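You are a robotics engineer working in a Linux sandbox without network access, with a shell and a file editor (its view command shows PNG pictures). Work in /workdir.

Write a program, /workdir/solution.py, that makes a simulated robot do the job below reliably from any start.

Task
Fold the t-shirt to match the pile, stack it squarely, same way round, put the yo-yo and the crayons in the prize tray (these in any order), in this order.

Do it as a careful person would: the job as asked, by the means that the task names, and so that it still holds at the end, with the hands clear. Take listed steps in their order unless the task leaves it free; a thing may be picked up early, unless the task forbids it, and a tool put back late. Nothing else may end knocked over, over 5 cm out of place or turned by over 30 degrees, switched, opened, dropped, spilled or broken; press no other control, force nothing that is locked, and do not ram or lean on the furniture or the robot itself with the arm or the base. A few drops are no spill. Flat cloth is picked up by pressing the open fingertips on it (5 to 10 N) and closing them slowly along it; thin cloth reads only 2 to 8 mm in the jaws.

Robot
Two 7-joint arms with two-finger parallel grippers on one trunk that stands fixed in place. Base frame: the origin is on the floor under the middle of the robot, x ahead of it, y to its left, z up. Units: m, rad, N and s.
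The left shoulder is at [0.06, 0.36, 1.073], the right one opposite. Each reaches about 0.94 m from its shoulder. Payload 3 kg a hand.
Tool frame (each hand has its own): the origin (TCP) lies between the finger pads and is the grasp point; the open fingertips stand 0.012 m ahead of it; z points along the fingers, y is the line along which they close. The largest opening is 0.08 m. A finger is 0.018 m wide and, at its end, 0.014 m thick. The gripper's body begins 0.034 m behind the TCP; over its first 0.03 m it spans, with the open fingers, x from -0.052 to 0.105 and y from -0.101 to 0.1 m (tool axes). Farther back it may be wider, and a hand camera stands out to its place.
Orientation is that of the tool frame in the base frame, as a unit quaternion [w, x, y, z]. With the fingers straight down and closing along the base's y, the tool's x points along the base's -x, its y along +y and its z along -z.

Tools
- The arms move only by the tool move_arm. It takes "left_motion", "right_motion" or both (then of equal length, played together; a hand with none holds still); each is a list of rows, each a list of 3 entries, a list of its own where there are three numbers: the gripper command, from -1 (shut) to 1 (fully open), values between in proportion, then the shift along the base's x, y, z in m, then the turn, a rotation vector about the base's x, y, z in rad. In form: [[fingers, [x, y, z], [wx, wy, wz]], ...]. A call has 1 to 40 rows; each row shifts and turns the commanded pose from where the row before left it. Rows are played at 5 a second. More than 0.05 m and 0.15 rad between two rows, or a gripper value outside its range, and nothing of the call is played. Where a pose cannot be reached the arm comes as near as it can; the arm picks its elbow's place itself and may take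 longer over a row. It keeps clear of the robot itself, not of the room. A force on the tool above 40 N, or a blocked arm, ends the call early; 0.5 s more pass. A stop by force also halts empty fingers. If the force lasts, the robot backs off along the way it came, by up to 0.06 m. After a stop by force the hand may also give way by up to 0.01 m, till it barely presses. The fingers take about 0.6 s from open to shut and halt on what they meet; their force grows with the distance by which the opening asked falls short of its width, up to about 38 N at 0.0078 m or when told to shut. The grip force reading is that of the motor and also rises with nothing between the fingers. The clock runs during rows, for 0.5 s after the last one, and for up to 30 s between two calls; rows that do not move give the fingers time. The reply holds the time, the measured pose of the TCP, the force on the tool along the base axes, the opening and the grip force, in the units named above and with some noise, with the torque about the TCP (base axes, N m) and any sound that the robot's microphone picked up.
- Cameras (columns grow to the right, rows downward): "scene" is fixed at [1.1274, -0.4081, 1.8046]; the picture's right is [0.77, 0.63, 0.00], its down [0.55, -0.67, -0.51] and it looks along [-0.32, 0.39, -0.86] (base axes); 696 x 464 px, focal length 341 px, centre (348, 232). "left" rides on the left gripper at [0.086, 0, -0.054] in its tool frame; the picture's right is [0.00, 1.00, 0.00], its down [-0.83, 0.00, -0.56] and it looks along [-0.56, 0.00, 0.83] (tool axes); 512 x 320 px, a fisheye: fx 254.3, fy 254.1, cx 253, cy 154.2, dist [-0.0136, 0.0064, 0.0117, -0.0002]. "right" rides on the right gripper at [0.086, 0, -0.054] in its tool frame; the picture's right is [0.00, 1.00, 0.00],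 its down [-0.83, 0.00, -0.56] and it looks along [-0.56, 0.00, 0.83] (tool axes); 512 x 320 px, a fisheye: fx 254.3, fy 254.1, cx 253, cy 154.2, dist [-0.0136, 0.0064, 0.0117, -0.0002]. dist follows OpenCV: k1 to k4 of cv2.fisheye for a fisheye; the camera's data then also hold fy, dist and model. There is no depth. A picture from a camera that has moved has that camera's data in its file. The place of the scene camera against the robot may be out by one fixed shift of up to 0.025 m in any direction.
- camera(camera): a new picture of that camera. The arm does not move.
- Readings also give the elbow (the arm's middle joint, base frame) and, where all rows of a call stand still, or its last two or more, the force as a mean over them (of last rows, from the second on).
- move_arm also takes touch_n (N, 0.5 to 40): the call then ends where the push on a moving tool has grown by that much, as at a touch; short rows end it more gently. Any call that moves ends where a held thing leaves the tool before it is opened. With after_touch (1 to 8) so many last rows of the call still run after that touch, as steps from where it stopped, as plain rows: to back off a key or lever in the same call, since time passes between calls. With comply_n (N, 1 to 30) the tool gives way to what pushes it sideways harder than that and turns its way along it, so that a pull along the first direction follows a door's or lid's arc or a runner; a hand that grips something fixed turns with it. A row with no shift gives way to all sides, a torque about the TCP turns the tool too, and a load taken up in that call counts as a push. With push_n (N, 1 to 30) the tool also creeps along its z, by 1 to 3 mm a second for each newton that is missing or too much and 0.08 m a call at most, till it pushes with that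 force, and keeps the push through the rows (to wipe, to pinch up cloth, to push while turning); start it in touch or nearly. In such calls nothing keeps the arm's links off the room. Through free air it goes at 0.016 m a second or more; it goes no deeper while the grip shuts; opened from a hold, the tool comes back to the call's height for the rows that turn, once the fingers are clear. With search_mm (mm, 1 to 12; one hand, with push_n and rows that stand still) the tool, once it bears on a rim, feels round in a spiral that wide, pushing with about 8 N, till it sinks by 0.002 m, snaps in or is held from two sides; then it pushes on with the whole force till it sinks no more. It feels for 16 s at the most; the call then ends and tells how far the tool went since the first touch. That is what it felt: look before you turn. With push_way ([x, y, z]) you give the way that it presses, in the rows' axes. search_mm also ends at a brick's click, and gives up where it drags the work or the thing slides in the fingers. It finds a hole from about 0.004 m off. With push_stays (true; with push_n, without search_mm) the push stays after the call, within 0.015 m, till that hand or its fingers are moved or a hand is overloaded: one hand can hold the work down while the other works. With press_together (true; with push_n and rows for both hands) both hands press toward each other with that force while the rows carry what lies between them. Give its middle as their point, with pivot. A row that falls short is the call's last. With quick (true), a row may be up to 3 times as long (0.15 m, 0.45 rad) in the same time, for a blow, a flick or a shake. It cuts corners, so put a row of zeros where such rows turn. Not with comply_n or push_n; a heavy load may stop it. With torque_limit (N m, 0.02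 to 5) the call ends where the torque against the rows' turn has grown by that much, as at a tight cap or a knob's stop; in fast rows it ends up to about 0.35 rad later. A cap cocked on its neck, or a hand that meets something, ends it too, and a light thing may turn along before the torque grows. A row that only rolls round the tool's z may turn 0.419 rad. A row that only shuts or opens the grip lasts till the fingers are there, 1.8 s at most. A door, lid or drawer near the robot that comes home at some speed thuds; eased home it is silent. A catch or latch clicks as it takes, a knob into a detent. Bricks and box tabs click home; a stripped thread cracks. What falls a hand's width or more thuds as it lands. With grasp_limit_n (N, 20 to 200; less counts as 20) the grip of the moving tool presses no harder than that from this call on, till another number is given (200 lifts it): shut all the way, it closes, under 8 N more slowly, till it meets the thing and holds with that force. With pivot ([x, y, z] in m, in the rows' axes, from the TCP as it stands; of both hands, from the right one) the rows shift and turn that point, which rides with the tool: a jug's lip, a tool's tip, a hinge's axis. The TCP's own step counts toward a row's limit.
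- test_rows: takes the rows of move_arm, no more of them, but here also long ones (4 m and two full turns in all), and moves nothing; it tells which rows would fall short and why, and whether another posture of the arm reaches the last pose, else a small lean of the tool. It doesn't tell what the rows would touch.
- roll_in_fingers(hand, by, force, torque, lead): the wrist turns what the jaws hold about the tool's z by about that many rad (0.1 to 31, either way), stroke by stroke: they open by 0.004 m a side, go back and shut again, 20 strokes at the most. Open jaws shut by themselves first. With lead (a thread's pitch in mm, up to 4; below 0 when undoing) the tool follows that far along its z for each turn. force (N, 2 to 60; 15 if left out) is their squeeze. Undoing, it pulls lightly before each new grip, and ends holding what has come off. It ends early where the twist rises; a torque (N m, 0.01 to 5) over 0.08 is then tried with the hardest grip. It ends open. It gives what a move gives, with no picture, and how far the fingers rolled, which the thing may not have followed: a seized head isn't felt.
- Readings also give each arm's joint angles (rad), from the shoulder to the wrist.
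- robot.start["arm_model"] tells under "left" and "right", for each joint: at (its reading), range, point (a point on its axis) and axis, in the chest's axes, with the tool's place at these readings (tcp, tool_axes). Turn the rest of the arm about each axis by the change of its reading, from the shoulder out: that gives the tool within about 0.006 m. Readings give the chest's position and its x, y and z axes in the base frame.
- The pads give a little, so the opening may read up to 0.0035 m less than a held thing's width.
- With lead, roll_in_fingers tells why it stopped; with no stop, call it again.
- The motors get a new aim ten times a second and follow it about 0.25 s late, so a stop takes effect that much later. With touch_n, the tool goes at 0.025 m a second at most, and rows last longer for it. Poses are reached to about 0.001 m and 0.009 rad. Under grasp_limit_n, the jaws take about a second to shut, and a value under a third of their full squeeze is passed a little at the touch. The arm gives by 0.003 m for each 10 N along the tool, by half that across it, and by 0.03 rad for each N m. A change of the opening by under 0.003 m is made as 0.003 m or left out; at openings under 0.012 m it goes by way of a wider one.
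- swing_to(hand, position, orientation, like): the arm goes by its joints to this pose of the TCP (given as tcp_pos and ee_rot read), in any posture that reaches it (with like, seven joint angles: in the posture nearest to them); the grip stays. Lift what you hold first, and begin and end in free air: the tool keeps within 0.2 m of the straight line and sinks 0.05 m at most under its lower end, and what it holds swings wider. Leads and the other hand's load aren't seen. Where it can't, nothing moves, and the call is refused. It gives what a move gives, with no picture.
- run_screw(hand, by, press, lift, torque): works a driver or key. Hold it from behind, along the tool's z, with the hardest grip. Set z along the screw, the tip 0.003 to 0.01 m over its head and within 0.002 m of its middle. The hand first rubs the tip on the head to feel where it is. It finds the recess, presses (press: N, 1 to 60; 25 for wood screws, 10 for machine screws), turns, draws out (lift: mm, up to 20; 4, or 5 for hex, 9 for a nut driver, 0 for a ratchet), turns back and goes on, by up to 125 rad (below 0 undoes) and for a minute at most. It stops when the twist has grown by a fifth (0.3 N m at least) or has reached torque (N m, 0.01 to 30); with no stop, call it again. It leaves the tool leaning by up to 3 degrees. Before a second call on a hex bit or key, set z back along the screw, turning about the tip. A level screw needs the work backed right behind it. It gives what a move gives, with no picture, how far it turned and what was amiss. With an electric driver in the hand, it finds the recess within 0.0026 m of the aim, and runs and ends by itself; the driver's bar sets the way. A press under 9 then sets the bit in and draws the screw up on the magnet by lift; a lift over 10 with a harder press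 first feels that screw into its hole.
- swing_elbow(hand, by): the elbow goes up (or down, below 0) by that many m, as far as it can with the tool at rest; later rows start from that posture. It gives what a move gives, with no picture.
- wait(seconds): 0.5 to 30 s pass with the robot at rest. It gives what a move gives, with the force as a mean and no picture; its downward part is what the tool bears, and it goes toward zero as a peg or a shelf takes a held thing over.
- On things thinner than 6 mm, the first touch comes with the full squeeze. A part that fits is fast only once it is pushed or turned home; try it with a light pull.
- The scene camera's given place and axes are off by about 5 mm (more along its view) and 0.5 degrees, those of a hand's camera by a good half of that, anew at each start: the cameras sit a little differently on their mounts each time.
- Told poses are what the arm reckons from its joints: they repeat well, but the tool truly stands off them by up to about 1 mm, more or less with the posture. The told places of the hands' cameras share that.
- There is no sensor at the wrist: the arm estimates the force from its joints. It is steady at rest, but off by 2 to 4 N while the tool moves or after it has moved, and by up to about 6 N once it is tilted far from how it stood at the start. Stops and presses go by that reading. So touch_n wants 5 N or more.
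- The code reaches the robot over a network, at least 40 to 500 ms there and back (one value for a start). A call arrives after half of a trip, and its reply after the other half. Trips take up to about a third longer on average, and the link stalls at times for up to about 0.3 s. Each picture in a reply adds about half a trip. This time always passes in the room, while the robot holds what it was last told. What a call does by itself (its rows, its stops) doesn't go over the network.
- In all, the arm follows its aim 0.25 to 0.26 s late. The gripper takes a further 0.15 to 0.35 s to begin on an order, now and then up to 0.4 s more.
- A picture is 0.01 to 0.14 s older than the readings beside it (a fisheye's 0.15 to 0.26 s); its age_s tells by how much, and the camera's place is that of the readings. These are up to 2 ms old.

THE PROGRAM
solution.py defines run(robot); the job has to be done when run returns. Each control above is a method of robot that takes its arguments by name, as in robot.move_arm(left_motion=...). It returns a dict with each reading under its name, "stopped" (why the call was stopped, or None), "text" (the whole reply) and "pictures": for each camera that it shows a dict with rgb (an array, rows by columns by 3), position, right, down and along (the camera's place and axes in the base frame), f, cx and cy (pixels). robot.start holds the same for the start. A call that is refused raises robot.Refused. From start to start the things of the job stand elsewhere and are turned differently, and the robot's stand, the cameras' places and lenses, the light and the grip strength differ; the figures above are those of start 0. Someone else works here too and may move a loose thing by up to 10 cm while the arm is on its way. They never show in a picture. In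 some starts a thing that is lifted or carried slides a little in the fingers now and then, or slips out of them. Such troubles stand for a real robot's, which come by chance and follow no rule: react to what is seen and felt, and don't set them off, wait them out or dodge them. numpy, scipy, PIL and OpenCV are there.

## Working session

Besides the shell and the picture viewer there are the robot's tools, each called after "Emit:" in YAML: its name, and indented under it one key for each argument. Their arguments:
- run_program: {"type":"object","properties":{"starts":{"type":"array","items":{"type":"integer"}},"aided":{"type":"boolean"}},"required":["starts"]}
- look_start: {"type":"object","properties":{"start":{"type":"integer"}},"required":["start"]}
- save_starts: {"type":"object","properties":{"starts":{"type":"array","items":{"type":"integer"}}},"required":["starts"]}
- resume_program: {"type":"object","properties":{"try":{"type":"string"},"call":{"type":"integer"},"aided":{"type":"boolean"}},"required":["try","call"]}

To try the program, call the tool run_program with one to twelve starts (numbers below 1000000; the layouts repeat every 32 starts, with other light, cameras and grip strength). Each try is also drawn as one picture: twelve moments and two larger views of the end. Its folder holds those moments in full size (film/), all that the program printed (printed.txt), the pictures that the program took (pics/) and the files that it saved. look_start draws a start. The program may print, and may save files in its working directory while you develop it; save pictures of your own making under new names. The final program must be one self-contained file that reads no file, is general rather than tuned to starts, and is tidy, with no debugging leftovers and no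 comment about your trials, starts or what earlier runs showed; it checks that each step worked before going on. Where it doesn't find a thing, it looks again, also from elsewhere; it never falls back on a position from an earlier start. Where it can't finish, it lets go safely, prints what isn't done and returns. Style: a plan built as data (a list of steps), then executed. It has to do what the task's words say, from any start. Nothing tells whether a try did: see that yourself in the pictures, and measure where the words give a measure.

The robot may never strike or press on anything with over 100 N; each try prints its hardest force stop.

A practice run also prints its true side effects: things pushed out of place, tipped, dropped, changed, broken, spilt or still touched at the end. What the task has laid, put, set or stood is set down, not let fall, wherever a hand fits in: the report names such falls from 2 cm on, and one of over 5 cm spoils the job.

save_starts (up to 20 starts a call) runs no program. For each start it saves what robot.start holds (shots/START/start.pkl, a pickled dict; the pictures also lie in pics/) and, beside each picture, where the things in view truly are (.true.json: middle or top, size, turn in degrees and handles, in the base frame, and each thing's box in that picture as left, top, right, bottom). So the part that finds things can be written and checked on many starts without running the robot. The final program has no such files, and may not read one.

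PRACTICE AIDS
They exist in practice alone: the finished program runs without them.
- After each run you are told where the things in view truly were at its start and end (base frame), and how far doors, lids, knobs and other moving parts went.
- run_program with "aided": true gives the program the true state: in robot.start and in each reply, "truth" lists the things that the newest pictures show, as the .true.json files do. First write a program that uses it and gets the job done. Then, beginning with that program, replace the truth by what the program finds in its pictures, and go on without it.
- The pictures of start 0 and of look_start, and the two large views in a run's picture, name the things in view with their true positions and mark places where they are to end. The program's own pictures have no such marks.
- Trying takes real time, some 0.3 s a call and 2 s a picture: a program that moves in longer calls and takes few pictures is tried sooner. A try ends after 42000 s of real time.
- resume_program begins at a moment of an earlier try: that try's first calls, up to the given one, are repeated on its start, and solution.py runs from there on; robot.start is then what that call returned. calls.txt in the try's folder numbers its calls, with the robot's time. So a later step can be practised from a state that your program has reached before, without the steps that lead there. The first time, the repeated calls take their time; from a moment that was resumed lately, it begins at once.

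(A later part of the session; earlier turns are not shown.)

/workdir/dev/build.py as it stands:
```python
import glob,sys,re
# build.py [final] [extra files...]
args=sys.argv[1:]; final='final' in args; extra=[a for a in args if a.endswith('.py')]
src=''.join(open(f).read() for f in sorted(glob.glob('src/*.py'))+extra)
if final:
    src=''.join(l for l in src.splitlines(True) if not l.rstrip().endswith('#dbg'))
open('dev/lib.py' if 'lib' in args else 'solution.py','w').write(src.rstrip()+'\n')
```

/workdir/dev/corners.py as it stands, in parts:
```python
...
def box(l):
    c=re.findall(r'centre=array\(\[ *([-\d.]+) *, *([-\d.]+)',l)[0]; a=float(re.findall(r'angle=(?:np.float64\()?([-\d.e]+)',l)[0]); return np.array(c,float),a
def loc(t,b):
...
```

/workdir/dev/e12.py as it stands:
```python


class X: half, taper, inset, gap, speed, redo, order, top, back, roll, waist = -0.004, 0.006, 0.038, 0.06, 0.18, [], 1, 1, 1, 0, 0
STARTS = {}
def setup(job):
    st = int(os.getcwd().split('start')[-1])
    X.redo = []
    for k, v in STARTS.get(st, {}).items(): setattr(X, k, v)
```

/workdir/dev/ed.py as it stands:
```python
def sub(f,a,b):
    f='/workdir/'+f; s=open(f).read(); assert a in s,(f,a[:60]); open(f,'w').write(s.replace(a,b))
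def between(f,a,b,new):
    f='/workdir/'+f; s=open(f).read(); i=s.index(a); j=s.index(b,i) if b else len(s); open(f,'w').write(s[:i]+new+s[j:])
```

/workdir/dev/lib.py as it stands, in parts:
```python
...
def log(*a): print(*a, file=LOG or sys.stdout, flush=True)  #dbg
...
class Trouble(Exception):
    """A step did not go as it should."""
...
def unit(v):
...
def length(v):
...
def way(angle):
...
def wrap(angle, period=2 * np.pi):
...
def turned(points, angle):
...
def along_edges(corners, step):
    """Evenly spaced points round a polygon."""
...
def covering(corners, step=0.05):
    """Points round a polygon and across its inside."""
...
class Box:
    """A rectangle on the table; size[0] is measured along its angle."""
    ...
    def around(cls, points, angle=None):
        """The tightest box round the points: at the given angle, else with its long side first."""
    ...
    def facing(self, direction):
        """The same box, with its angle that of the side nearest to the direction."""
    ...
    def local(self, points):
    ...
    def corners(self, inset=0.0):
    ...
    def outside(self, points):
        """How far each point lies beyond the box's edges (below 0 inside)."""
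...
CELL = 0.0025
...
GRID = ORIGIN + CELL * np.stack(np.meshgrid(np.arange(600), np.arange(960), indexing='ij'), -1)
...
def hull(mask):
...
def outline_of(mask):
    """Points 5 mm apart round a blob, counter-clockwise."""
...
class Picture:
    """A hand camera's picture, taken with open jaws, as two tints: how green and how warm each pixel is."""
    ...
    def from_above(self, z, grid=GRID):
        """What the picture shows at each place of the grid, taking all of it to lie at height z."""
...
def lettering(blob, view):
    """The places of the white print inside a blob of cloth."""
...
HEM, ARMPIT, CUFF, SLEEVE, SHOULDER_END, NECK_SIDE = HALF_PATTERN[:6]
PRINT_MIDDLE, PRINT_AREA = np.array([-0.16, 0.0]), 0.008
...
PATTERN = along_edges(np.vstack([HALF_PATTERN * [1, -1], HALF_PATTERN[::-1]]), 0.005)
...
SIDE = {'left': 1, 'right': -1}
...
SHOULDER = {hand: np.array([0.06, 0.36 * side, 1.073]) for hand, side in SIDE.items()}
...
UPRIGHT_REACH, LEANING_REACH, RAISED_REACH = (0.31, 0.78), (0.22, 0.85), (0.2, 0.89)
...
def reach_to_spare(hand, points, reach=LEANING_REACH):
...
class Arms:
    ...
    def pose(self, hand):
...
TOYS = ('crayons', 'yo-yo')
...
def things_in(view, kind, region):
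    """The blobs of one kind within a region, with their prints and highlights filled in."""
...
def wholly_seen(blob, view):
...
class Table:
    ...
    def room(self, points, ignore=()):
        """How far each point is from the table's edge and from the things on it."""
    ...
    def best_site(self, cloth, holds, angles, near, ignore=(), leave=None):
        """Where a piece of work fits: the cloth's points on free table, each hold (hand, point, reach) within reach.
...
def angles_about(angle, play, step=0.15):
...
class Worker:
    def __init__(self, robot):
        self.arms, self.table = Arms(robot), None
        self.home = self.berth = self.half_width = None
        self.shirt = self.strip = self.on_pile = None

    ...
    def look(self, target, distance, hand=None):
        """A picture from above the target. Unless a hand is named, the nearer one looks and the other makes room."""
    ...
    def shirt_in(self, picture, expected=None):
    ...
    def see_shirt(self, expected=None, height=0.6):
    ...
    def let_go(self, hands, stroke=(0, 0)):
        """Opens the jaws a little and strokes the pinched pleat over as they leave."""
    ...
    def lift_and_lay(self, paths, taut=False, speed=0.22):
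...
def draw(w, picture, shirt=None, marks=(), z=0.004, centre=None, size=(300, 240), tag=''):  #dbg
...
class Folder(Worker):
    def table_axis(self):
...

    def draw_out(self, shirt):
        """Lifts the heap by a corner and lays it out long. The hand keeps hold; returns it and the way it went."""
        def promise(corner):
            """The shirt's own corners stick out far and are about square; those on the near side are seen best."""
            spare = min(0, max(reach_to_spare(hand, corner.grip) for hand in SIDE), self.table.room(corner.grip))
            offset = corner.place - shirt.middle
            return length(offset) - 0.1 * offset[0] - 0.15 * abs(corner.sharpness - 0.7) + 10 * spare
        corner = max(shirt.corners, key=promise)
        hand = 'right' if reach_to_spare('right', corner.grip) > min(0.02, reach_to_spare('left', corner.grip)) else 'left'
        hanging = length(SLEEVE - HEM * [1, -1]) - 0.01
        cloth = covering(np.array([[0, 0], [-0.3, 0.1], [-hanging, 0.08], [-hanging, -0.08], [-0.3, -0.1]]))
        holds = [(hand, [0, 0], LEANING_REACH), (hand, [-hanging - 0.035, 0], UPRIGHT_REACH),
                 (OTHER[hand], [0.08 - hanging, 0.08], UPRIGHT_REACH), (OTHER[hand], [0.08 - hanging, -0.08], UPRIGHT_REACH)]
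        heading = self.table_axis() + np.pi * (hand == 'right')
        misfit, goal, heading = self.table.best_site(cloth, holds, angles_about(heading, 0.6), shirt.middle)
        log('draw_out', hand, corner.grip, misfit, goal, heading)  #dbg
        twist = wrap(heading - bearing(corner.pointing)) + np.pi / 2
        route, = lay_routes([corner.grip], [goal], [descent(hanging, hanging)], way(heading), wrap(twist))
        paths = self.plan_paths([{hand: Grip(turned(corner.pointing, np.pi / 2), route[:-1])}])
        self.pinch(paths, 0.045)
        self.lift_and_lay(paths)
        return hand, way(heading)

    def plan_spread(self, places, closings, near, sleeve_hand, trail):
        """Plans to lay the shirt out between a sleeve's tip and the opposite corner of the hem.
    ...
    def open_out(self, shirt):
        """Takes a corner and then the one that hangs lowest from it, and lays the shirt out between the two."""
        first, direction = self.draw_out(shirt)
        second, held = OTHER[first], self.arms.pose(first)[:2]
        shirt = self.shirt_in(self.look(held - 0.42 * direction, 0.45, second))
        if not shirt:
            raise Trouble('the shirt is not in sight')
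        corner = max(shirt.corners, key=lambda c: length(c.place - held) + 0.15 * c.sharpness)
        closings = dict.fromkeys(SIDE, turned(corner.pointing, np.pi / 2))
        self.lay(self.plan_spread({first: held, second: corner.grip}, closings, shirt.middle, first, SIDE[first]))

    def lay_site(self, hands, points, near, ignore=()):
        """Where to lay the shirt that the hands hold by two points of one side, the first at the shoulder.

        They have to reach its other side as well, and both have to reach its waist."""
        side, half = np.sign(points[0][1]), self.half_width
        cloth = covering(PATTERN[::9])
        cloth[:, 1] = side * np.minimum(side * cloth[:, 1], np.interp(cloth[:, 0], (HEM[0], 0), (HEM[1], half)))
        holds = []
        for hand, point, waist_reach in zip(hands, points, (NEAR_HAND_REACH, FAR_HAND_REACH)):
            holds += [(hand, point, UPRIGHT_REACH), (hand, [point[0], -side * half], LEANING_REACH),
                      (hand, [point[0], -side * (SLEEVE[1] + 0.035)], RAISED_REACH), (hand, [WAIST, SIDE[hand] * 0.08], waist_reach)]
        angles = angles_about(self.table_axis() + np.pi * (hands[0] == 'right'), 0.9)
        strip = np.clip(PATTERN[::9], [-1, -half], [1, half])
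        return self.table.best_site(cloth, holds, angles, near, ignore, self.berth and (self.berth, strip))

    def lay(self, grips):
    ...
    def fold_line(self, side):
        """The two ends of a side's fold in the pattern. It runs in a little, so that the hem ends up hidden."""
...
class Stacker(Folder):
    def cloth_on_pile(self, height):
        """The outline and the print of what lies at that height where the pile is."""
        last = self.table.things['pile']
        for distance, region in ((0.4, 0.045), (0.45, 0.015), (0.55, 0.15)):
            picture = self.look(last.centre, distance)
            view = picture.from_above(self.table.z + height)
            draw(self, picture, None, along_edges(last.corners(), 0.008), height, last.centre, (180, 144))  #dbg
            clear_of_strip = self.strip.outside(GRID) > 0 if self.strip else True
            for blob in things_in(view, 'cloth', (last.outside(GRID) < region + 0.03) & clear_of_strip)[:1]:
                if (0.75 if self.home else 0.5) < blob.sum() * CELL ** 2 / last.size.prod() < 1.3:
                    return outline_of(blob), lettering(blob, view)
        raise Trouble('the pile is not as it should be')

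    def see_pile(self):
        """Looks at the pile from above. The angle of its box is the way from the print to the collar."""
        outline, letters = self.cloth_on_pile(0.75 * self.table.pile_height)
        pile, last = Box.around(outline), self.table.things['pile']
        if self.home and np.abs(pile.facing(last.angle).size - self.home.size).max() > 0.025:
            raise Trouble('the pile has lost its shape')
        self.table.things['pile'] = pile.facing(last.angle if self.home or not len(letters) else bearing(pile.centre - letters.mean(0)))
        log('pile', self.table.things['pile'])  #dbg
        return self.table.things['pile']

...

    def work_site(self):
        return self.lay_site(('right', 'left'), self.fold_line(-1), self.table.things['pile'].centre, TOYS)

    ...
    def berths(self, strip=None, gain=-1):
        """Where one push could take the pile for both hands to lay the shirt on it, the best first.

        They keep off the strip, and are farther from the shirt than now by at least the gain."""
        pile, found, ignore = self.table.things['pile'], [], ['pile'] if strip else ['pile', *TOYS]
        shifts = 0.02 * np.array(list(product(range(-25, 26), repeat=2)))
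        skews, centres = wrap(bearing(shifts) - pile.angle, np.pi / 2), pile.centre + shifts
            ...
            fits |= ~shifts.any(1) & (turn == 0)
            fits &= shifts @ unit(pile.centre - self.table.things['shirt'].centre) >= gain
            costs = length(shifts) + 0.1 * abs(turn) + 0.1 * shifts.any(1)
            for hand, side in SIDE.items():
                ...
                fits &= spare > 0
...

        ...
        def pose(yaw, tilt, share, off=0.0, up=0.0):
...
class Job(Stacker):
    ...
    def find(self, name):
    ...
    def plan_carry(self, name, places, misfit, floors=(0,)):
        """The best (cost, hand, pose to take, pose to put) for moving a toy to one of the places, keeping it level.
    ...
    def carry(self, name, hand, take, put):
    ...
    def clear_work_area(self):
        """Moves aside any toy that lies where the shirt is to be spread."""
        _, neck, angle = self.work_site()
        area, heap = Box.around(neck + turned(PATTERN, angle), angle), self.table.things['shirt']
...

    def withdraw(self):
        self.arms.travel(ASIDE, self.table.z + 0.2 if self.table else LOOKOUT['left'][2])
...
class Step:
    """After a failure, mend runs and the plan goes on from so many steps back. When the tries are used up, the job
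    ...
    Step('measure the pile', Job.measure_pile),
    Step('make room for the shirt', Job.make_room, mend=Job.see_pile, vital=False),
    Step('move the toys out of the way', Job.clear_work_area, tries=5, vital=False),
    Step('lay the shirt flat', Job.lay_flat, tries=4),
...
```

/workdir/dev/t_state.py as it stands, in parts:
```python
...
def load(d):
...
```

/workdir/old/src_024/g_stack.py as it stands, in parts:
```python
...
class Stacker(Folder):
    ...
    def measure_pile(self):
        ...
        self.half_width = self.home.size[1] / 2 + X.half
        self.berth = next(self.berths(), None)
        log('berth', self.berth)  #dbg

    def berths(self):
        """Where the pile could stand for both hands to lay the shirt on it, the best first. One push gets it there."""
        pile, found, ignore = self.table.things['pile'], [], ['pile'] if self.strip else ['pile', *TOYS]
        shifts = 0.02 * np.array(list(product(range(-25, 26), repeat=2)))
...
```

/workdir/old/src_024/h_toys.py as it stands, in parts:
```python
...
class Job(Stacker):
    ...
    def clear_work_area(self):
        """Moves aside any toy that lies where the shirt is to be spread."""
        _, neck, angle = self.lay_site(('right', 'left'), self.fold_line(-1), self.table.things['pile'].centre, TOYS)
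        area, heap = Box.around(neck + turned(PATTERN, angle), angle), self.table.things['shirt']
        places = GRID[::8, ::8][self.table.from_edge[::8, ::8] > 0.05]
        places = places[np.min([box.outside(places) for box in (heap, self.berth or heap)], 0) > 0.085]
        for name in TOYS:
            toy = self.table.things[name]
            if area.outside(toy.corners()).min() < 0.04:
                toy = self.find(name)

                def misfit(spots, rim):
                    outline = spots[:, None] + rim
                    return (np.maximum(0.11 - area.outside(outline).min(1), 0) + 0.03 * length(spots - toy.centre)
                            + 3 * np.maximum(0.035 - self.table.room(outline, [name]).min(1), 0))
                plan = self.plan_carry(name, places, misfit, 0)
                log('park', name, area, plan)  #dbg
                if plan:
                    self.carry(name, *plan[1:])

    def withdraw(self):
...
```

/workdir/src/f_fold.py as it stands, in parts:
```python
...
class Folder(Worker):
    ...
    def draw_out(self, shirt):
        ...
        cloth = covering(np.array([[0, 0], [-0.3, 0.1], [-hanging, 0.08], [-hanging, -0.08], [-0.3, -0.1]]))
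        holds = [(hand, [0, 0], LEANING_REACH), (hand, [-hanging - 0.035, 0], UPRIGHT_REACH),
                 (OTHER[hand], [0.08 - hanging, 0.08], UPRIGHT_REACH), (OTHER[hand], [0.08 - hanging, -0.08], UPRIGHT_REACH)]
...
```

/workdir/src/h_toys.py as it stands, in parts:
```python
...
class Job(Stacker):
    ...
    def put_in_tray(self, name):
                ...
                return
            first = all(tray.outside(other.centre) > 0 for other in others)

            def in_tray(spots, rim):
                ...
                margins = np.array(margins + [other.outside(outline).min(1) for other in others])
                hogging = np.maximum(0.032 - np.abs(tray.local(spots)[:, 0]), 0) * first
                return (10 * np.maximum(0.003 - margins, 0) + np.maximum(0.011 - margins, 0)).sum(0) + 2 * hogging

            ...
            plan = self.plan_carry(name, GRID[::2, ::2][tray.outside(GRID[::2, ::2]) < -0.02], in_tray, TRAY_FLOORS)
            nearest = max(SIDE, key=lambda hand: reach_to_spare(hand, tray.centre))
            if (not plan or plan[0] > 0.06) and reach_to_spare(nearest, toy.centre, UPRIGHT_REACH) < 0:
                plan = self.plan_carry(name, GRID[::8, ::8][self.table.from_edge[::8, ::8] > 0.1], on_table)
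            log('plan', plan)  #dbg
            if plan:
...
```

View /workdir/tmp/m.png

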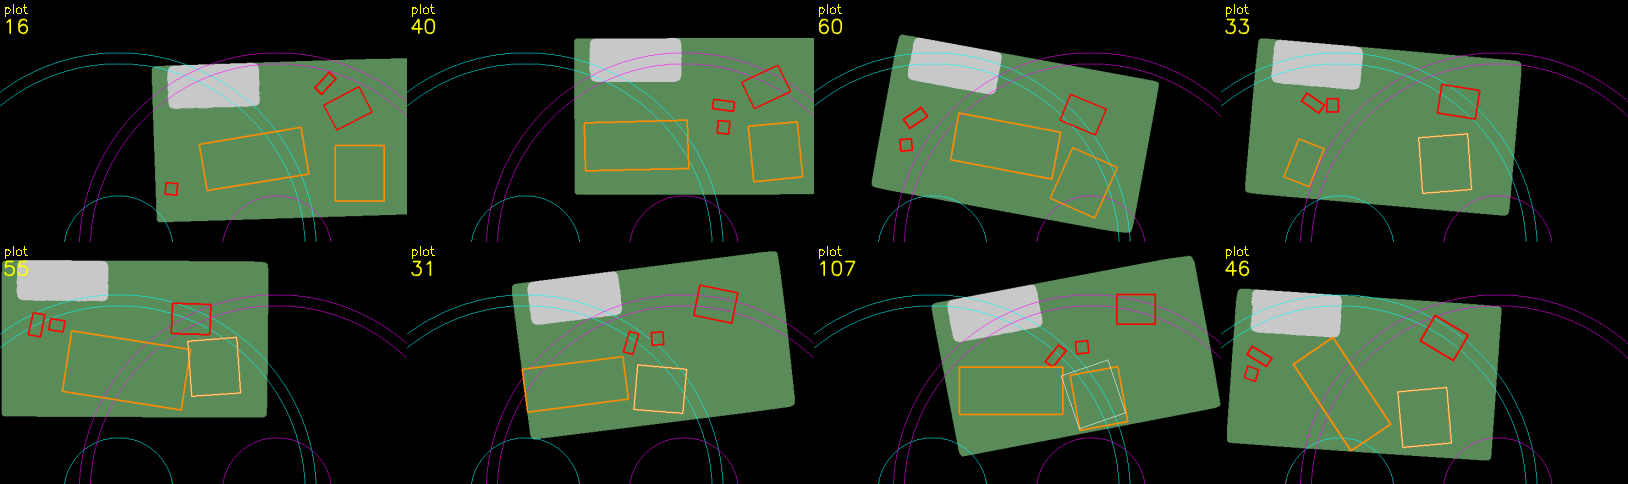

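```bash
cd /workdir; python3 - <<'E'
import sys; sys.path.insert(0,'dev')
from ed import *
between('src/g_stack.py',"\n    def work_site","        pile, found, ignore =","""        self.berth = next(self.berths(), None)
        log('berth', self.berth)  #dbg

    def berths(self, strip=None):
        \"\"\"Where one push could take the pile for both hands to lay the shirt on it, the best first.\"\"\"
""")
sub('src/g_stack.py',"            fits &= shifts @ unit(pile.centre - self.table.things['shirt'].centre) >= gain\n","")
sub('src/i_plan.py',"    Step('make room for the shirt', Job.make_room, mend=Job.see_pile, vital=False),\n","")
between('src/h_toys.py',"        _, neck, angle = self.work_site()","    def withdraw","""        _, neck, angle = self.lay_site(('right', 'left'), self.fold_line(-1), self.table.things['pile'].centre, TOYS)
        area, heap = Box.around(neck + turned(PATTERN, angle), angle), self.table.things['shirt']
        places = GRID[::8, ::8][self.table.from_edge[::8, ::8] > 0.05]
        places = places[np.min([box.outside(places) for box in (heap, self.berth or heap)], 0) > 0.085]
        for name in 2 * TOYS:
            if area.outside(self.table.things[name].corners()).min() < 0.04:
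                toy = self.find(name)

                def misfit(spots, rim):
                    outline = spots[:, None] + rim
                    return (np.maximum(0.12 - area.outside(outline).min(1), 0) + 0.03 * length(spots - toy.centre)
                            + 3 * np.maximum(0.035 - self.table.room(outline, [name]).min(1), 0))
                plan = self.plan_carry(name, places, misfit)
                log('park', name, area, plan)  #dbg
                if plan and area.outside(plan[3][:2]) > area.outside(toy.centre) + 0.02:
                    self.carry(name, *plan[1:])

""")
between('src/f_fold.py',"    def draw_out","        log('draw_out'","""    def draw_out(self, shirt):
        \"\"\"Lifts the heap by a corner and lays it out long, to the right. The hand keeps hold; returns it and its way.\"\"\"
        def promise(corner):
            \"\"\"The shirt's own corners stick out far and are about square; those on the near side are seen best.\"\"\"
            spare = min(0, max(reach_to_spare(hand, corner.grip) for hand in SIDE), self.table.room(corner.grip) + 0.02)
            offset = corner.place - shirt.middle
            known = self.first_corner is not None and length(corner.place - self.first_corner) < 0.06
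            return length(offset) - 0.1 * offset[0] - 0.15 * abs(corner.sharpness - 0.7) + 10 * spare + 0.1 * known
        corner = max(shirt.corners, key=promise)
        hand = 'right' if reach_to_spare('right', corner.grip) > min(0.02, reach_to_spare('left', corner.grip)) else 'left'
        hanging = length(SLEEVE - HEM * [1, -1]) - 0.01
        cloth = covering(np.array([[0.03, 0], [-0.3, 0.1], [-hanging, 0.08], [-hanging, -0.08], [-0.3, -0.1]]))
        holds = [(hand, [0, 0], LEANING_REACH), (hand, [-hanging - 0.035, 0], RAISED_REACH), ('right', [0, 0], LEANING_REACH),
                 ('left', [0.08 - hanging, 0.08], UPRIGHT_REACH), ('left', [0.08 - hanging, -0.08], UPRIGHT_REACH)]
        misfit, goal, heading = self.table.best_site(cloth, holds, angles_about(self.table_axis() + np.pi, 0.6), shirt.middle)
""")
sub('src/f_fold.py',"        self.lift_and_lay(paths)\n        return hand, way(heading)","        self.lift_and_lay(paths)\n        self.first_corner, self.table.things['shirt'].centre = goal, goal - way(heading) * hanging / 2\n        return hand, way(heading)")
between('src/f_fold.py',"        first, direction = self.draw_out(shirt)","    def lay_site","""        hand, direction = self.draw_out(shirt)
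        if hand == 'left':
            self.let_go([hand], 0.02 * direction)
            return
        held = self.arms.pose('right')[:2]
        shirt = self.shirt_in(self.look(held - 0.42 * direction, 0.45, 'left'))
        if not shirt:
            raise Trouble('the shirt is not in sight')
        corner = max(shirt.corners, key=lambda c: length(c.place - held) + 0.15 * c.sharpness)
        closings = dict.fromkeys(SIDE, turned(corner.pointing, np.pi / 2))
        self.lay(self.plan_spread({'right': held, 'left': corner.grip}, closings, shirt.middle, 'right', -1))

""")
sub('src/f_fold.py','''and lays the shirt out between the two."""''','''and lays the shirt out between the two.

        The first corner belongs in the right hand. If that cannot reach it, the left one only brings it nearer."""''')
sub('src/e_work.py',"self.shirt = self.strip = self.on_pile = None","self.first_corner = self.shirt = self.strip = self.on_pile = None")
between('src/g_stack.py',"        self.table.things['pile'] = pile.facing(last.angle if","        log('pile'","""        if self.home:
            pile = pile.facing(last.angle)
        elif len(letters) * CELL ** 2 > 0.4 * PRINT_AREA:
            pile = pile.facing(pile.angle + np.pi / 2 * pile.local(letters).std(0).argmin())
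            pile = pile.facing(pile.angle + np.pi * (pile.local(letters)[:, 0].mean() > 0))
        else:
            raise Trouble('the print on the pile does not show')
        self.table.things['pile'] = pile
""")
sub('src/g_stack.py',"/ last.size.prod() < 1.3:","/ last.size.prod() < 1.3 and wholly_seen(blob, view):")
sub('src/g_stack.py',"((0.4, 0.045), (0.45, 0.015), (0.55, 0.15))","((0.4, 0.045), (0.47, 0.015), (0.55, 0.15))")
E
cp tmp/f_start31/o005.png tmp/a.png; cat > tmp/q.py <<'E'
import sys,re,glob,pickle; sys.path.insert(0,'/workdir/dev')
from lib import *
from numpy import array
for d in sorted(glob.glob('runs/024_start*')):
    for l in open(d+'/log.txt'):
        if l.startswith('table z'): z=float(l.split()[-1])
        m=re.search(r' (p\d{3}_\w+)',l)
        if m: last=m.group(1)
        if l.startswith('pile Box'): pile=eval(l[5:]); break
    shot=pickle.load(open(d+'/'+last+'.pkl','rb')); v=Picture(shot).from_above(z+.031)
    b=things_in(v,'cloth',pile.outside(GRID)<.07)[0]; L=pile.local(lettering(b,v))
    print(d[9:],wholly_seen(b,v),round(len(L)*CELL**2,4),L.mean(0),L.std(0),[(pile.local(np.array(t['centre'][:2])),round(wrap(np.radians(t['yaw'])+np.pi/2-pile.angle),3).item()) for t in shot['truth'] if t['name'].startswith('folded')])
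E
python3 dev/build.py lib dev/e12.py; python3 tmp/q.py | sed 's/array//g'; python3 dev/mont.py tmp/m.png 2 3 tmp/a.png runs/024_start19/o005.png runs/024_start19/o022.png;  OMP_NUM_THREADS=1 python3 dev/t_fake.py 16 31 40 33 46 55 7 0 6 107 1 42| cut -c1-250
```

```text
start17 True 0.0078 [-0.041  0.008] [0.025 0.03 ] [(([0.001, 0.002]), 0.019), (([-0.001, -0.007]), -0.033)]
start19 True 0.0079 [-0.041  0.008] [0.025 0.029] [(([0.002, 0.   ]), 0.003), (([ 0.004, -0.003]), -0.05)]
start20 True 0.0073 [-0.04   0.009] [0.024 0.029] [(([0.003, 0.006]), -0.0), (([ 0.   , -0.006]), -0.035)]
start22 True 0.0081 [-0.041  0.006] [0.025 0.03 ] [(([ 0.002, -0.001]), 0.017), (([-0.   , -0.008]), -0.035)]
start24 True 0.008 [-0.042  0.009] [0.025 0.03 ] [(([0.004, 0.003]), 0.001), (([ 0.002, -0.008]), -0.051)]
start25 True 0.0081 [-0.041  0.009] [0.025 0.03 ] [(([0.   , 0.005]), 0.016), (([-0.001, -0.01 ]), -0.036)]
start30 True 0.0083 [-0.04  0.01] [0.026 0.031] [(([0.005, 0.008]), -0.005), (([ 0.003, -0.005]), -0.04)]
start32 True 0.0073 [-0.041  0.008] [0.024 0.029] [(([0.005, 0.004]), 0.0), (([ 0.004, -0.012]), -0.035)]
start49 True 0.008 [-0.042  0.009] [0.025 0.03 ] [(([-0.002,  0.002]), 0.009), (([-0.004, -0.008]), -0.044)]
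start50 True 0.0081 [-0.042  0.009] [0.025 0.03 ] [(([-0.003,  0.003]), 0.005), (([-0.004, -0.011]), -0.048)]
start56 True 0.0078 [-0.039  0.011] [0.025 0.03 ] [(([0.006, 0.005]), 0.002), (([ 0.004, -0.006]), -0.051)]
start9 True 0.008 [-0.04   0.009] [0.025 0.03 ] [(([0.005, 0.003]), 0.008), (([0.007, 0.001]), -0.044)]
16 27s sim394 cr17 yr17 diag flat!leaf side!leaf strip one turned cr21 yr21 toys2 off[0.008 0.004] All done.
31 3s sim76  toys0 off[-0.151  0.614] Trouble: the print on the pile does not show|Trouble: the print on the pile does not show|Trouble: the print on the pile does not show|Not done: measure the pile; move the toys out of the way; lay the shirt flat;
40 22s sim398 cr17 yr17 diag flat side strip one!edge turned cr21 yr29 toys2 off[0.008 0.003] All done.
33 13s sim126 cl17 yl17 one toys0 off[-0.003  0.498] Trouble: the cloth is out of reach|Trouble: the cloth is out of reach|Trouble: the cloth is out of reach|Trouble: the cloth is out of reach|Not done: lay the shirt flat; fold its sides under; slide
46 10s sim104 yl17 one toys0 off[0.038 0.476] Trouble: the cloth is out of reach|Trouble: the cloth is out of reach|Trouble: the cloth is out of reach|Trouble: the cloth is out of reach|Not done: lay the shirt flat; fold its sides under; slide the pi
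55 9s sim101 yl17 one toys0 off[0.012 0.483] Trouble: the cloth is out of reach|Trouble: the cloth is out of reach|Trouble: the cloth is out of reach|Trouble: the cloth is out of reach|Not done: lay the shirt flat; fold its sides under; slide the pil
7 10s sim102 yl17 one toys0 off[0.045 0.501] Trouble: the cloth is out of reach|Trouble: the cloth is out of reach|Trouble: the cloth is out of reach|Trouble: the cloth is out of reach|Not done: lay the shirt flat; fold its sides under; slide the pil
0 7s sim60  toys0 off[-0.076  0.631] Trouble: the cloth is out of reach|Trouble: the cloth is out of reach|Trouble: the cloth is out of reach|Trouble: the cloth is out of reach|Not done: lay the shirt flat; fold its sides under; slide the pile to whe
6 26s sim436 cl17 yl17 diag flat side strip turned cl17 cr21 yl17 yr37 toys2 off[0.007 0.004] All done.
107 30s sim421 cl17 yr17 cr17 diag flat side strip turned cr17 cr21 yr29 toys2 off[0.008 0.004] All done.
1 25s sim359 cr17 yr17 diag flat side strip turned cr21 yr21 toys2 off[0.007 0.004] All done.
42 10s sim100 yl17 one toys0 off[-0.066  0.612] Trouble: the cloth is out of reach|Trouble: the cloth is out of reach|Trouble: the cloth is out of reach|Trouble: the cloth is out of reach|Not done: lay the shirt flat; fold its sides under; slide the 
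```

View /workdir/tmp/m.png

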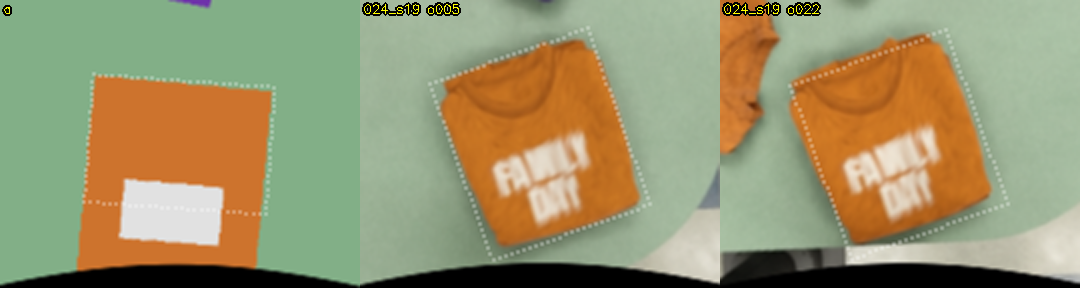

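```bash
cd /workdir; python3 - <<'E'
import sys; sys.path.insert(0,'dev')
from ed import *
between('src/g_stack.py',"        last = self.table.things['pile']\n        for distance","        raise Trouble('the pile is not as","""        last = self.table.things['pile']
        centre, clear_of_strip = last.centre, self.strip.outside(GRID) > 0 if self.strip else True
        for distance, margin in ((0.42, 0.075), (0.47, 0.045), (0.55, 0.18)):
            picture = self.look(centre, distance)
            view = picture.from_above(self.table.z + height)
            draw(self, picture, None, along_edges(last.corners(), 0.008), height, last.centre, (180, 144))  #dbg
            for blob in things_in(view, 'cloth', (last.outside(GRID) < (margin if self.home else 0.18)) & clear_of_strip)[:1]:
                centre = GRID[blob].mean(0)
                if wholly_seen(hull(blob), view) and (not self.home or 0.75 < blob.sum() * CELL ** 2 / last.size.prod() < 1.3):
                    return outline_of(blob), lettering(blob, view)
""")
E
for s in 33 7 0; do grep -E "draw_out|path cost|flat\?" tmp/f_start$s/log.txt | head -6 | cut -c1-150; done; python3 dev/build.py lib dev/e12.py;  DBG=1 STOP=1 OMP_NUM_THREADS=1 python3 dev/t_fake.py 33 0 | cut -c1-50; for s in 33 0; do tac tmp/f_start$s/log.txt | sed '/draw_out/q' | grep "^      " | sed 's/np.float64//g' | awk '{print $NF, $0}' | sort -n | head -3 | cut -c1-170; done
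```

```text
   flat? False -0.05756467517316233 0.0 0.0 [np.float64(0.0), np.float64(1.0)]
draw_out left [0.385 0.544] 0.0026266588246427473 [0.4  0.12] 4.624381626369713
   path cost [(np.float64(0.98), 0.98)]
   flat? False 0.12064234054812972 0.4418604651162791 0.0 [np.float64(0.975609756097561), np.float64(0.0)]
draw_out right [0.39  0.129] 0.09688036025634565 [ 0.835 -0.135] 5.224381626369713
   path cost []
   flat? False -0.12469271560074757 0.0 0.0 [np.float64(0.0), np.float64(1.0)]
draw_out left [0.343 0.623] 0.0033201126373006823 [0.385 0.165] 4.658868630379858
   path cost [(np.float64(0.63), 0.63)]
   flat? False 0.08830464627729118 0.4418604651162791 0.0 [np.float64(1.0), np.float64(0.0)]
draw_out right [0.376 0.174] 0.11058464085621124 [ 0.865 -0.135] 5.258868630379857
   path cost []
   flat? False -0.13330138404900094 0.0 0.0 [np.float64(0.0), np.float64(1.0)]
draw_out right [0.597 0.262] 0.016645287382638582 [ 0.82 -0.21] 5.16238898038469
   path cost []
   flat? False -0.01856799827233846 0.0 0.0 [np.float64(1.0), np.float64(0.0)]
draw_out right [0.596 0.263] 0.016649093978616237 [ 0.82 -0.21] 5.16238898038469
   path cost []
33 12s sim119 cl17 yl17 one toys0 off[-0.003  0.49
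0 6s sim52  toys0 off[-0.076  0.631] Trouble: the 
8.519201394584604       right 1.92 0 2.58 0.05485595410477384 [(-0.0), (-0.0)] 8.519201394584604
8.84127970584978       right 1.55 0 2.21 0.05485595410477384 [(-0.0), (-0.0)] 8.84127970584978
8.942991574018317       right -0.85 0 2.61 0.05485595410477384 [(-0.0), (-0.0)] 8.942991574018317
3.163996817593485       right 2.94 0 1.29 0.017564495169336336 [(-0.0), (-0.0)] 3.163996817593485
3.370996817593485       right 3.31 0 1.66 0.017564495169336336 [(-0.0), (-0.0)] 3.370996817593485
3.60879660956974       right 3.31 0.4 1.66 0.018883160449178038 [(-0.0), (0.005572852146310203)] 3.60879660956974
```

```bash
cd /workdir; python3 - <<'E'
import sys; sys.path.insert(0,'dev')
from ed import *
sub('src/f_fold.py',"(hand, [-hanging - 0.035, 0], RAISED_REACH)","(hand, [-hanging - 0.035, 0], UPRIGHT_REACH)")
between('src/f_fold.py',"        if hand == 'left':\n            self.let_go","        self.lay(self.plan_spread({'right'","""        held = self.arms.pose(hand)[:2]
        if hand == 'left':
            self.let_go([hand], 0.02 * direction)
            shirt = self.see_shirt()
            held = max(shirt.corners, key=lambda c: c.place @ direction).grip
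        elif not (shirt := self.shirt_in(self.look(held - 0.42 * direction, 0.45, 'left'))):
            raise Trouble('the shirt is not in sight')
        corner = max(shirt.corners, key=lambda c: length(c.place - held) + 0.15 * c.sharpness)
        closings = {'right': turned(direction, np.pi / 2), 'left': turned(corner.pointing, np.pi / 2)}
""")
sub('src/f_fold.py',"If that cannot reach it, the left one only brings it nearer.","If that cannot reach it, the left one brings it over.")
E
python3 dev/build.py lib dev/e12.py; OMP_NUM_THREADS=1 python3 dev/t_fake.py 31 33 46 55 7 0 42 65| cut -c1-250
```

```text
31 30s sim397 cl17 yr17 cr17 diag flat side strip turned cr21 yr37 toys2 off[0.009 0.003] All done.
33 24s sim365 cl17 yl17 one diag flat side strip turned cl21 yl17 yr21 toys2 off[0.008 0.003] All done.
46 23s sim370 yl17 one diag flat side strip turned cl17 cr21 yl17 yr21 toys2 off[0.008 0.004] All done.
55 15s sim129 yl17 one diag toys0 off[0.072 0.427] Trouble: the cloth is out of reach|Trouble: the cloth is out of reach|Trouble: the cloth is out of reach|Trouble: the cloth is out of reach|Not done: lay the shirt flat; fold its sides under; slide t
7 22s sim367 yl17 one diag flat side strip turned cl17 cr21 yl17 yr21 toys2 off[0.007 0.004] All done.
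0 27s sim622 diag flat side strip turned cl17 cr29 yl17 yr37 toys2 off[0.008 0.004] Trouble: the crayons is not in sight|Trouble: the crayons is not in sight|Trouble: the crayons is not in sight|Trouble: the crayons is not in sight|Trouble: the crayo
42 23s sim364 yl17 one diag flat side strip turned cl17 cr21 yl17 yr21 toys2 off[0.007 0.004] All done.
65 25s sim357 cr17 yr17 diag flat side strip turned cr21 yr21 toys2 off[0.008 0.005] All done.
```

```bash
cd /workdir; grep -E "^(STEP|trouble|plan |carry|draw_nearer|   found)" tmp/f_start0/log.txt | sed 's/np.float64//g; s/array//g; s/  */ /g' | tail -42 | cut -c1-170 | head -30;  grep -E "plan_lay|spread|draw_out|path cost" tmp/f_start55/log.txt | cut -c1-200 | head -7
```

```text
carry crayons right [ 0.677 -0.039 0.758 1.69 0.083 -0.695] [ 0.925 -0.341 0.77 2.927 0.684 -0.149]
 found tray Box(centre=([ 0.966, -0.322]), size=([0.18 , 0.136]), angle=(1.0153025352964))
 found crayons Box(centre=([ 0.923, -0.34 ]), size=([0.103, 0.042]), angle=(2.926234933618045))
STEP put the yo-yo in the tray
 found tray Box(centre=([ 0.965, -0.322]), size=([0.18 , 0.136]), angle=(1.0164888404039758))
 found yo-yo Box(centre=([0.944, 0.224]), size=([0.073, 0.052]), angle=(3.141592653589793))
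plan ((0.1203715085580549), 'left', ([ 0.929, 0.224, 0.758, -3.142, 0.7 , 0. ]), ([ 0.665, -0.061, 0.758, -3.094, 0.699, 0.033]))
carry yo-yo left [ 0.929 0.224 0.758 -3.142 0.7 0. ] [ 0.665 -0.061 0.758 -3.094 0.699 0.033]
 found tray Box(centre=([ 0.966, -0.322]), size=([0.18 , 0.136]), angle=(1.0153025352964))
 found yo-yo Box(centre=([ 0.666, -0.061]), size=([0.052, 0.053]), angle=(1.5707963267948966))
plan ((0.26036202754048376), 'right', ([ 0.666, -0.061, 0.758, 1.571, -0. , -0.7 ]), ([ 0.92 , -0.33 , 0.778, 2.927, 0.684, -0.149]))
carry yo-yo right [ 0.666 -0.061 0.758 1.571 -0. -0.7 ] [ 0.92 -0.33 0.778 2.927 0.684 -0.149]
 found tray Box(centre=([ 0.965, -0.322]), size=([0.18 , 0.136]), angle=(1.0164888404039758))
 found yo-yo Box(centre=([ 0.919, -0.33 ]), size=([0.068, 0.055]), angle=(3.141592653589793))
STEP see that both toys lie in the tray
 found tray Box(centre=([ 0.966, -0.322]), size=([0.18 , 0.136]), angle=(1.0153025352964))
trouble the crayons is not in sight
STEP put the crayons in the tray
 found tray Box(centre=([ 0.965, -0.322]), size=([0.18 , 0.136]), angle=(1.0164888404039758))
trouble the crayons is not in sight
STEP put the crayons in the tray
 found tray Box(centre=([ 0.966, -0.322]), size=([0.18 , 0.136]), angle=(1.0153025352964))
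trouble the crayons is not in sight
STEP put the crayons in the tray
 found tray Box(centre=([ 0.965, -0.322]), size=([0.18 , 0.136]), angle=(1.0164888404039758))
trouble the crayons is not in sight
STEP put the crayons in the tray
 found tray Box(centre=([ 0.966, -0.322]), size=([0.18 , 0.136]), angle=(1.0153025352964))
trouble the crayons is not in sight
STEP put the crayons in the tray
draw_out left [0.528 0.608] 0.0038790488682175672 [0.565 0.15 ] 4.707716064777982
   path cost [(np.float64(0.6), 0.6)]
spread 0.49394440136064544 0.014025142263177748 [0.76 0.36] -0.304672915606708
   path cost [(np.float64(0.45), 0.31, 0.13)]
plan_lay ('right', 'left') 0.042537439196099466 [0.52  0.075] -1.725469242401605 [-0.988  0.154]
   path cost []
plan_lay ('right', 'left') 0.04266469173424664 [0.52  0.075] -1.725469242401605 [-0.988  0.154]
```

```bash
cd /workdir; python3 - <<'E'
import sys; sys.path.insert(0,'dev')
from ed import *
sub('src/h_toys.py',"""            first = all(tray.outside(other.centre) > 0 for other in others)
""","""            nearest = max(SIDE, key=lambda hand: reach_to_spare(hand, tray.centre))
            kept_free = min(tray.corners(0.042), key=lambda corner: length(corner - SHOULDER[nearest][:2]))
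            more_to_come = any(tray.outside(other.centre) > 0 for other in others)
""")
sub('src/h_toys.py',"                hogging = np.maximum(0.032 - np.abs(tray.local(spots)[:, 0]), 0) * first\n","                hogging = np.maximum(0.047 - length(outline - kept_free).min(1), 0) * more_to_come\n")
sub('src/h_toys.py',"+ 2 * hogging","+ 5 * hogging")
sub('src/h_toys.py',"            nearest = max(SIDE, key=lambda hand: reach_to_spare(hand, tray.centre))\n            if (not plan","            if (not plan")
open('dev/e12.py','w').write('''

class X: half, taper, inset, gap, speed, redo, order, top, back, roll, waist = -0.008, 0.006, 0.038, 0.06, 0.18, [], 1, 1, 1, 0, 0
LOW = dict(top=0.166, back=0.92)
STARTS = {2: dict(LOW, roll=.25), 33: dict(LOW, roll=.25), 0: dict(LOW), 4: dict(LOW, roll=.4, redo=[0]),
          40: dict(order=-1), 46: dict(order=-1, roll=.4), 6: dict(order=-1, roll=.25), 107: dict(order=-1), 31: dict(order=-1, roll=.25), 59: dict(order=-1, redo=[0]),
          21: dict(LOW, order=-1, roll=-.15), 16: dict(top=.172, back=.85)}
def setup(job):
    st = int(os.getcwd().split('start')[-1])
    X.redo = []
    if 'runs' in os.getcwd():
        for k, v in STARTS.get(st, {}).items(): setattr(X, k, v)
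''')
E
python3 dev/build.py lib dev/e12.py; OMP_NUM_THREADS=1 python3 dev/t_fake.py 0 24 6 31| cut -c1-250; grep -h "^plan " tmp/f_start{0,24}/log.txt | sed 's/np.float64//g; s/array//g; s/  */ /g'; DBG=1 STOP=1 python3 dev/t_fake.py 55 >/dev/null; for h in left right; do tac tmp/f_start55/log.txt | sed '/plan_lay/q' | grep "^      $h" | sed 's/np.float64//g' | awk '{print $NF, $0}' | sort -n | head -2 | cut -c1-170; done
```

```text
0 24s sim528 diag flat side strip turned cl17 cr29 yl17 yr37 toys2 off[0.008 0.004] Trouble: the crayons is not in the tray|Trouble: the crayons is out of reach|Trouble: the crayons is out of reach|Trouble: the crayons is out of reach|Trouble: the cr
24 24s sim382 yl17 diag flat side strip turned cl17 cr21 yl17 yr21 toys2 off[0.008 0.004] All done.
6 22s sim431 cl17 yl17 diag flat side strip turned cl17 cr21 yl17 yr21 toys2 off[0.008 0.004] All done.
31 27s sim398 cl17 yr17 cr17 diag flat side strip turned cr21 yr29 toys2 off[0.008 0.003] All done.
plan None
plan ((0.011218676669989854), 'left', ([ 0.835, 0.379, 0.758, -1.406, -0. , 0. ]), ([ 0.68 , -0.06 , 0.758, -1.444, -0. , 0. ]))
plan ((0.22893123862783205), 'right', ([ 0.677, -0.039, 0.758, 1.69 , 0.083, -0.695]), ([ 0.924, -0.347, 0.77 , 3.227, 0.697, 0.06 ]))
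plan ((0.1203715085580549), 'left', ([ 0.929, 0.224, 0.758, -3.142, 0.7 , 0. ]), ([ 0.665, -0.061, 0.758, -3.094, 0.699, 0.033]))
plan ((0.26040975006563977), 'right', ([ 0.666, -0.051, 0.758, 1.571, -0. , -0.7 ]), ([ 0.93 , -0.339, 0.778, 3.077, 0.699, -0.045]))
plan None
plan None
plan None
plan None
plan None
plan None
plan ((0.0072852480452013915), 'left', ([ 0.572, 0.358, 0.755, -0.907, -0. , 0. ]), ([ 0.6 , -0.16 , 0.755, -0.925, -0. , 0. ]))
plan ((0.030721252879776822), 'right', ([ 0.6 , -0.16 , 0.755, 2.214, 0. , -0. ]), ([ 0.765, -0.425, 0.759, 0.196, -0. , -0. ]))
plan ((0.00719546788706144), 'left', ([ 0.66 , 0.42 , 0.755, -0.785, -0. , 0. ]), ([ 0.6 , -0.16 , 0.755, -0.775, -0. , 0. ]))
plan ((0.0010670881482926233), 'right', ([ 0.6 , -0.16 , 0.755, 1.047, -0. , -0. ]), ([ 0.755, -0.49 , 0.759, 1.396, -0. , -0. ]))
0.3450902777070212       left 0.38 0 2.05 0.0 [(-0.0), (-0.0)] 0.3450902777070212
0.3679275848804441       left -2.76 0 2.28 0.0 [(0.01520677557448058), (-0.0)] 0.3679275848804441
8.155216298268304       right 0.75 0.4 1.09 0.04947565316246805 [(-0.0), (-0.0)] 8.155216298268304
8.219927197054684       right 1.12 0 0.83 0.047913168667813366 [(-0.0), (-0.0)] 8.219927197054684
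```

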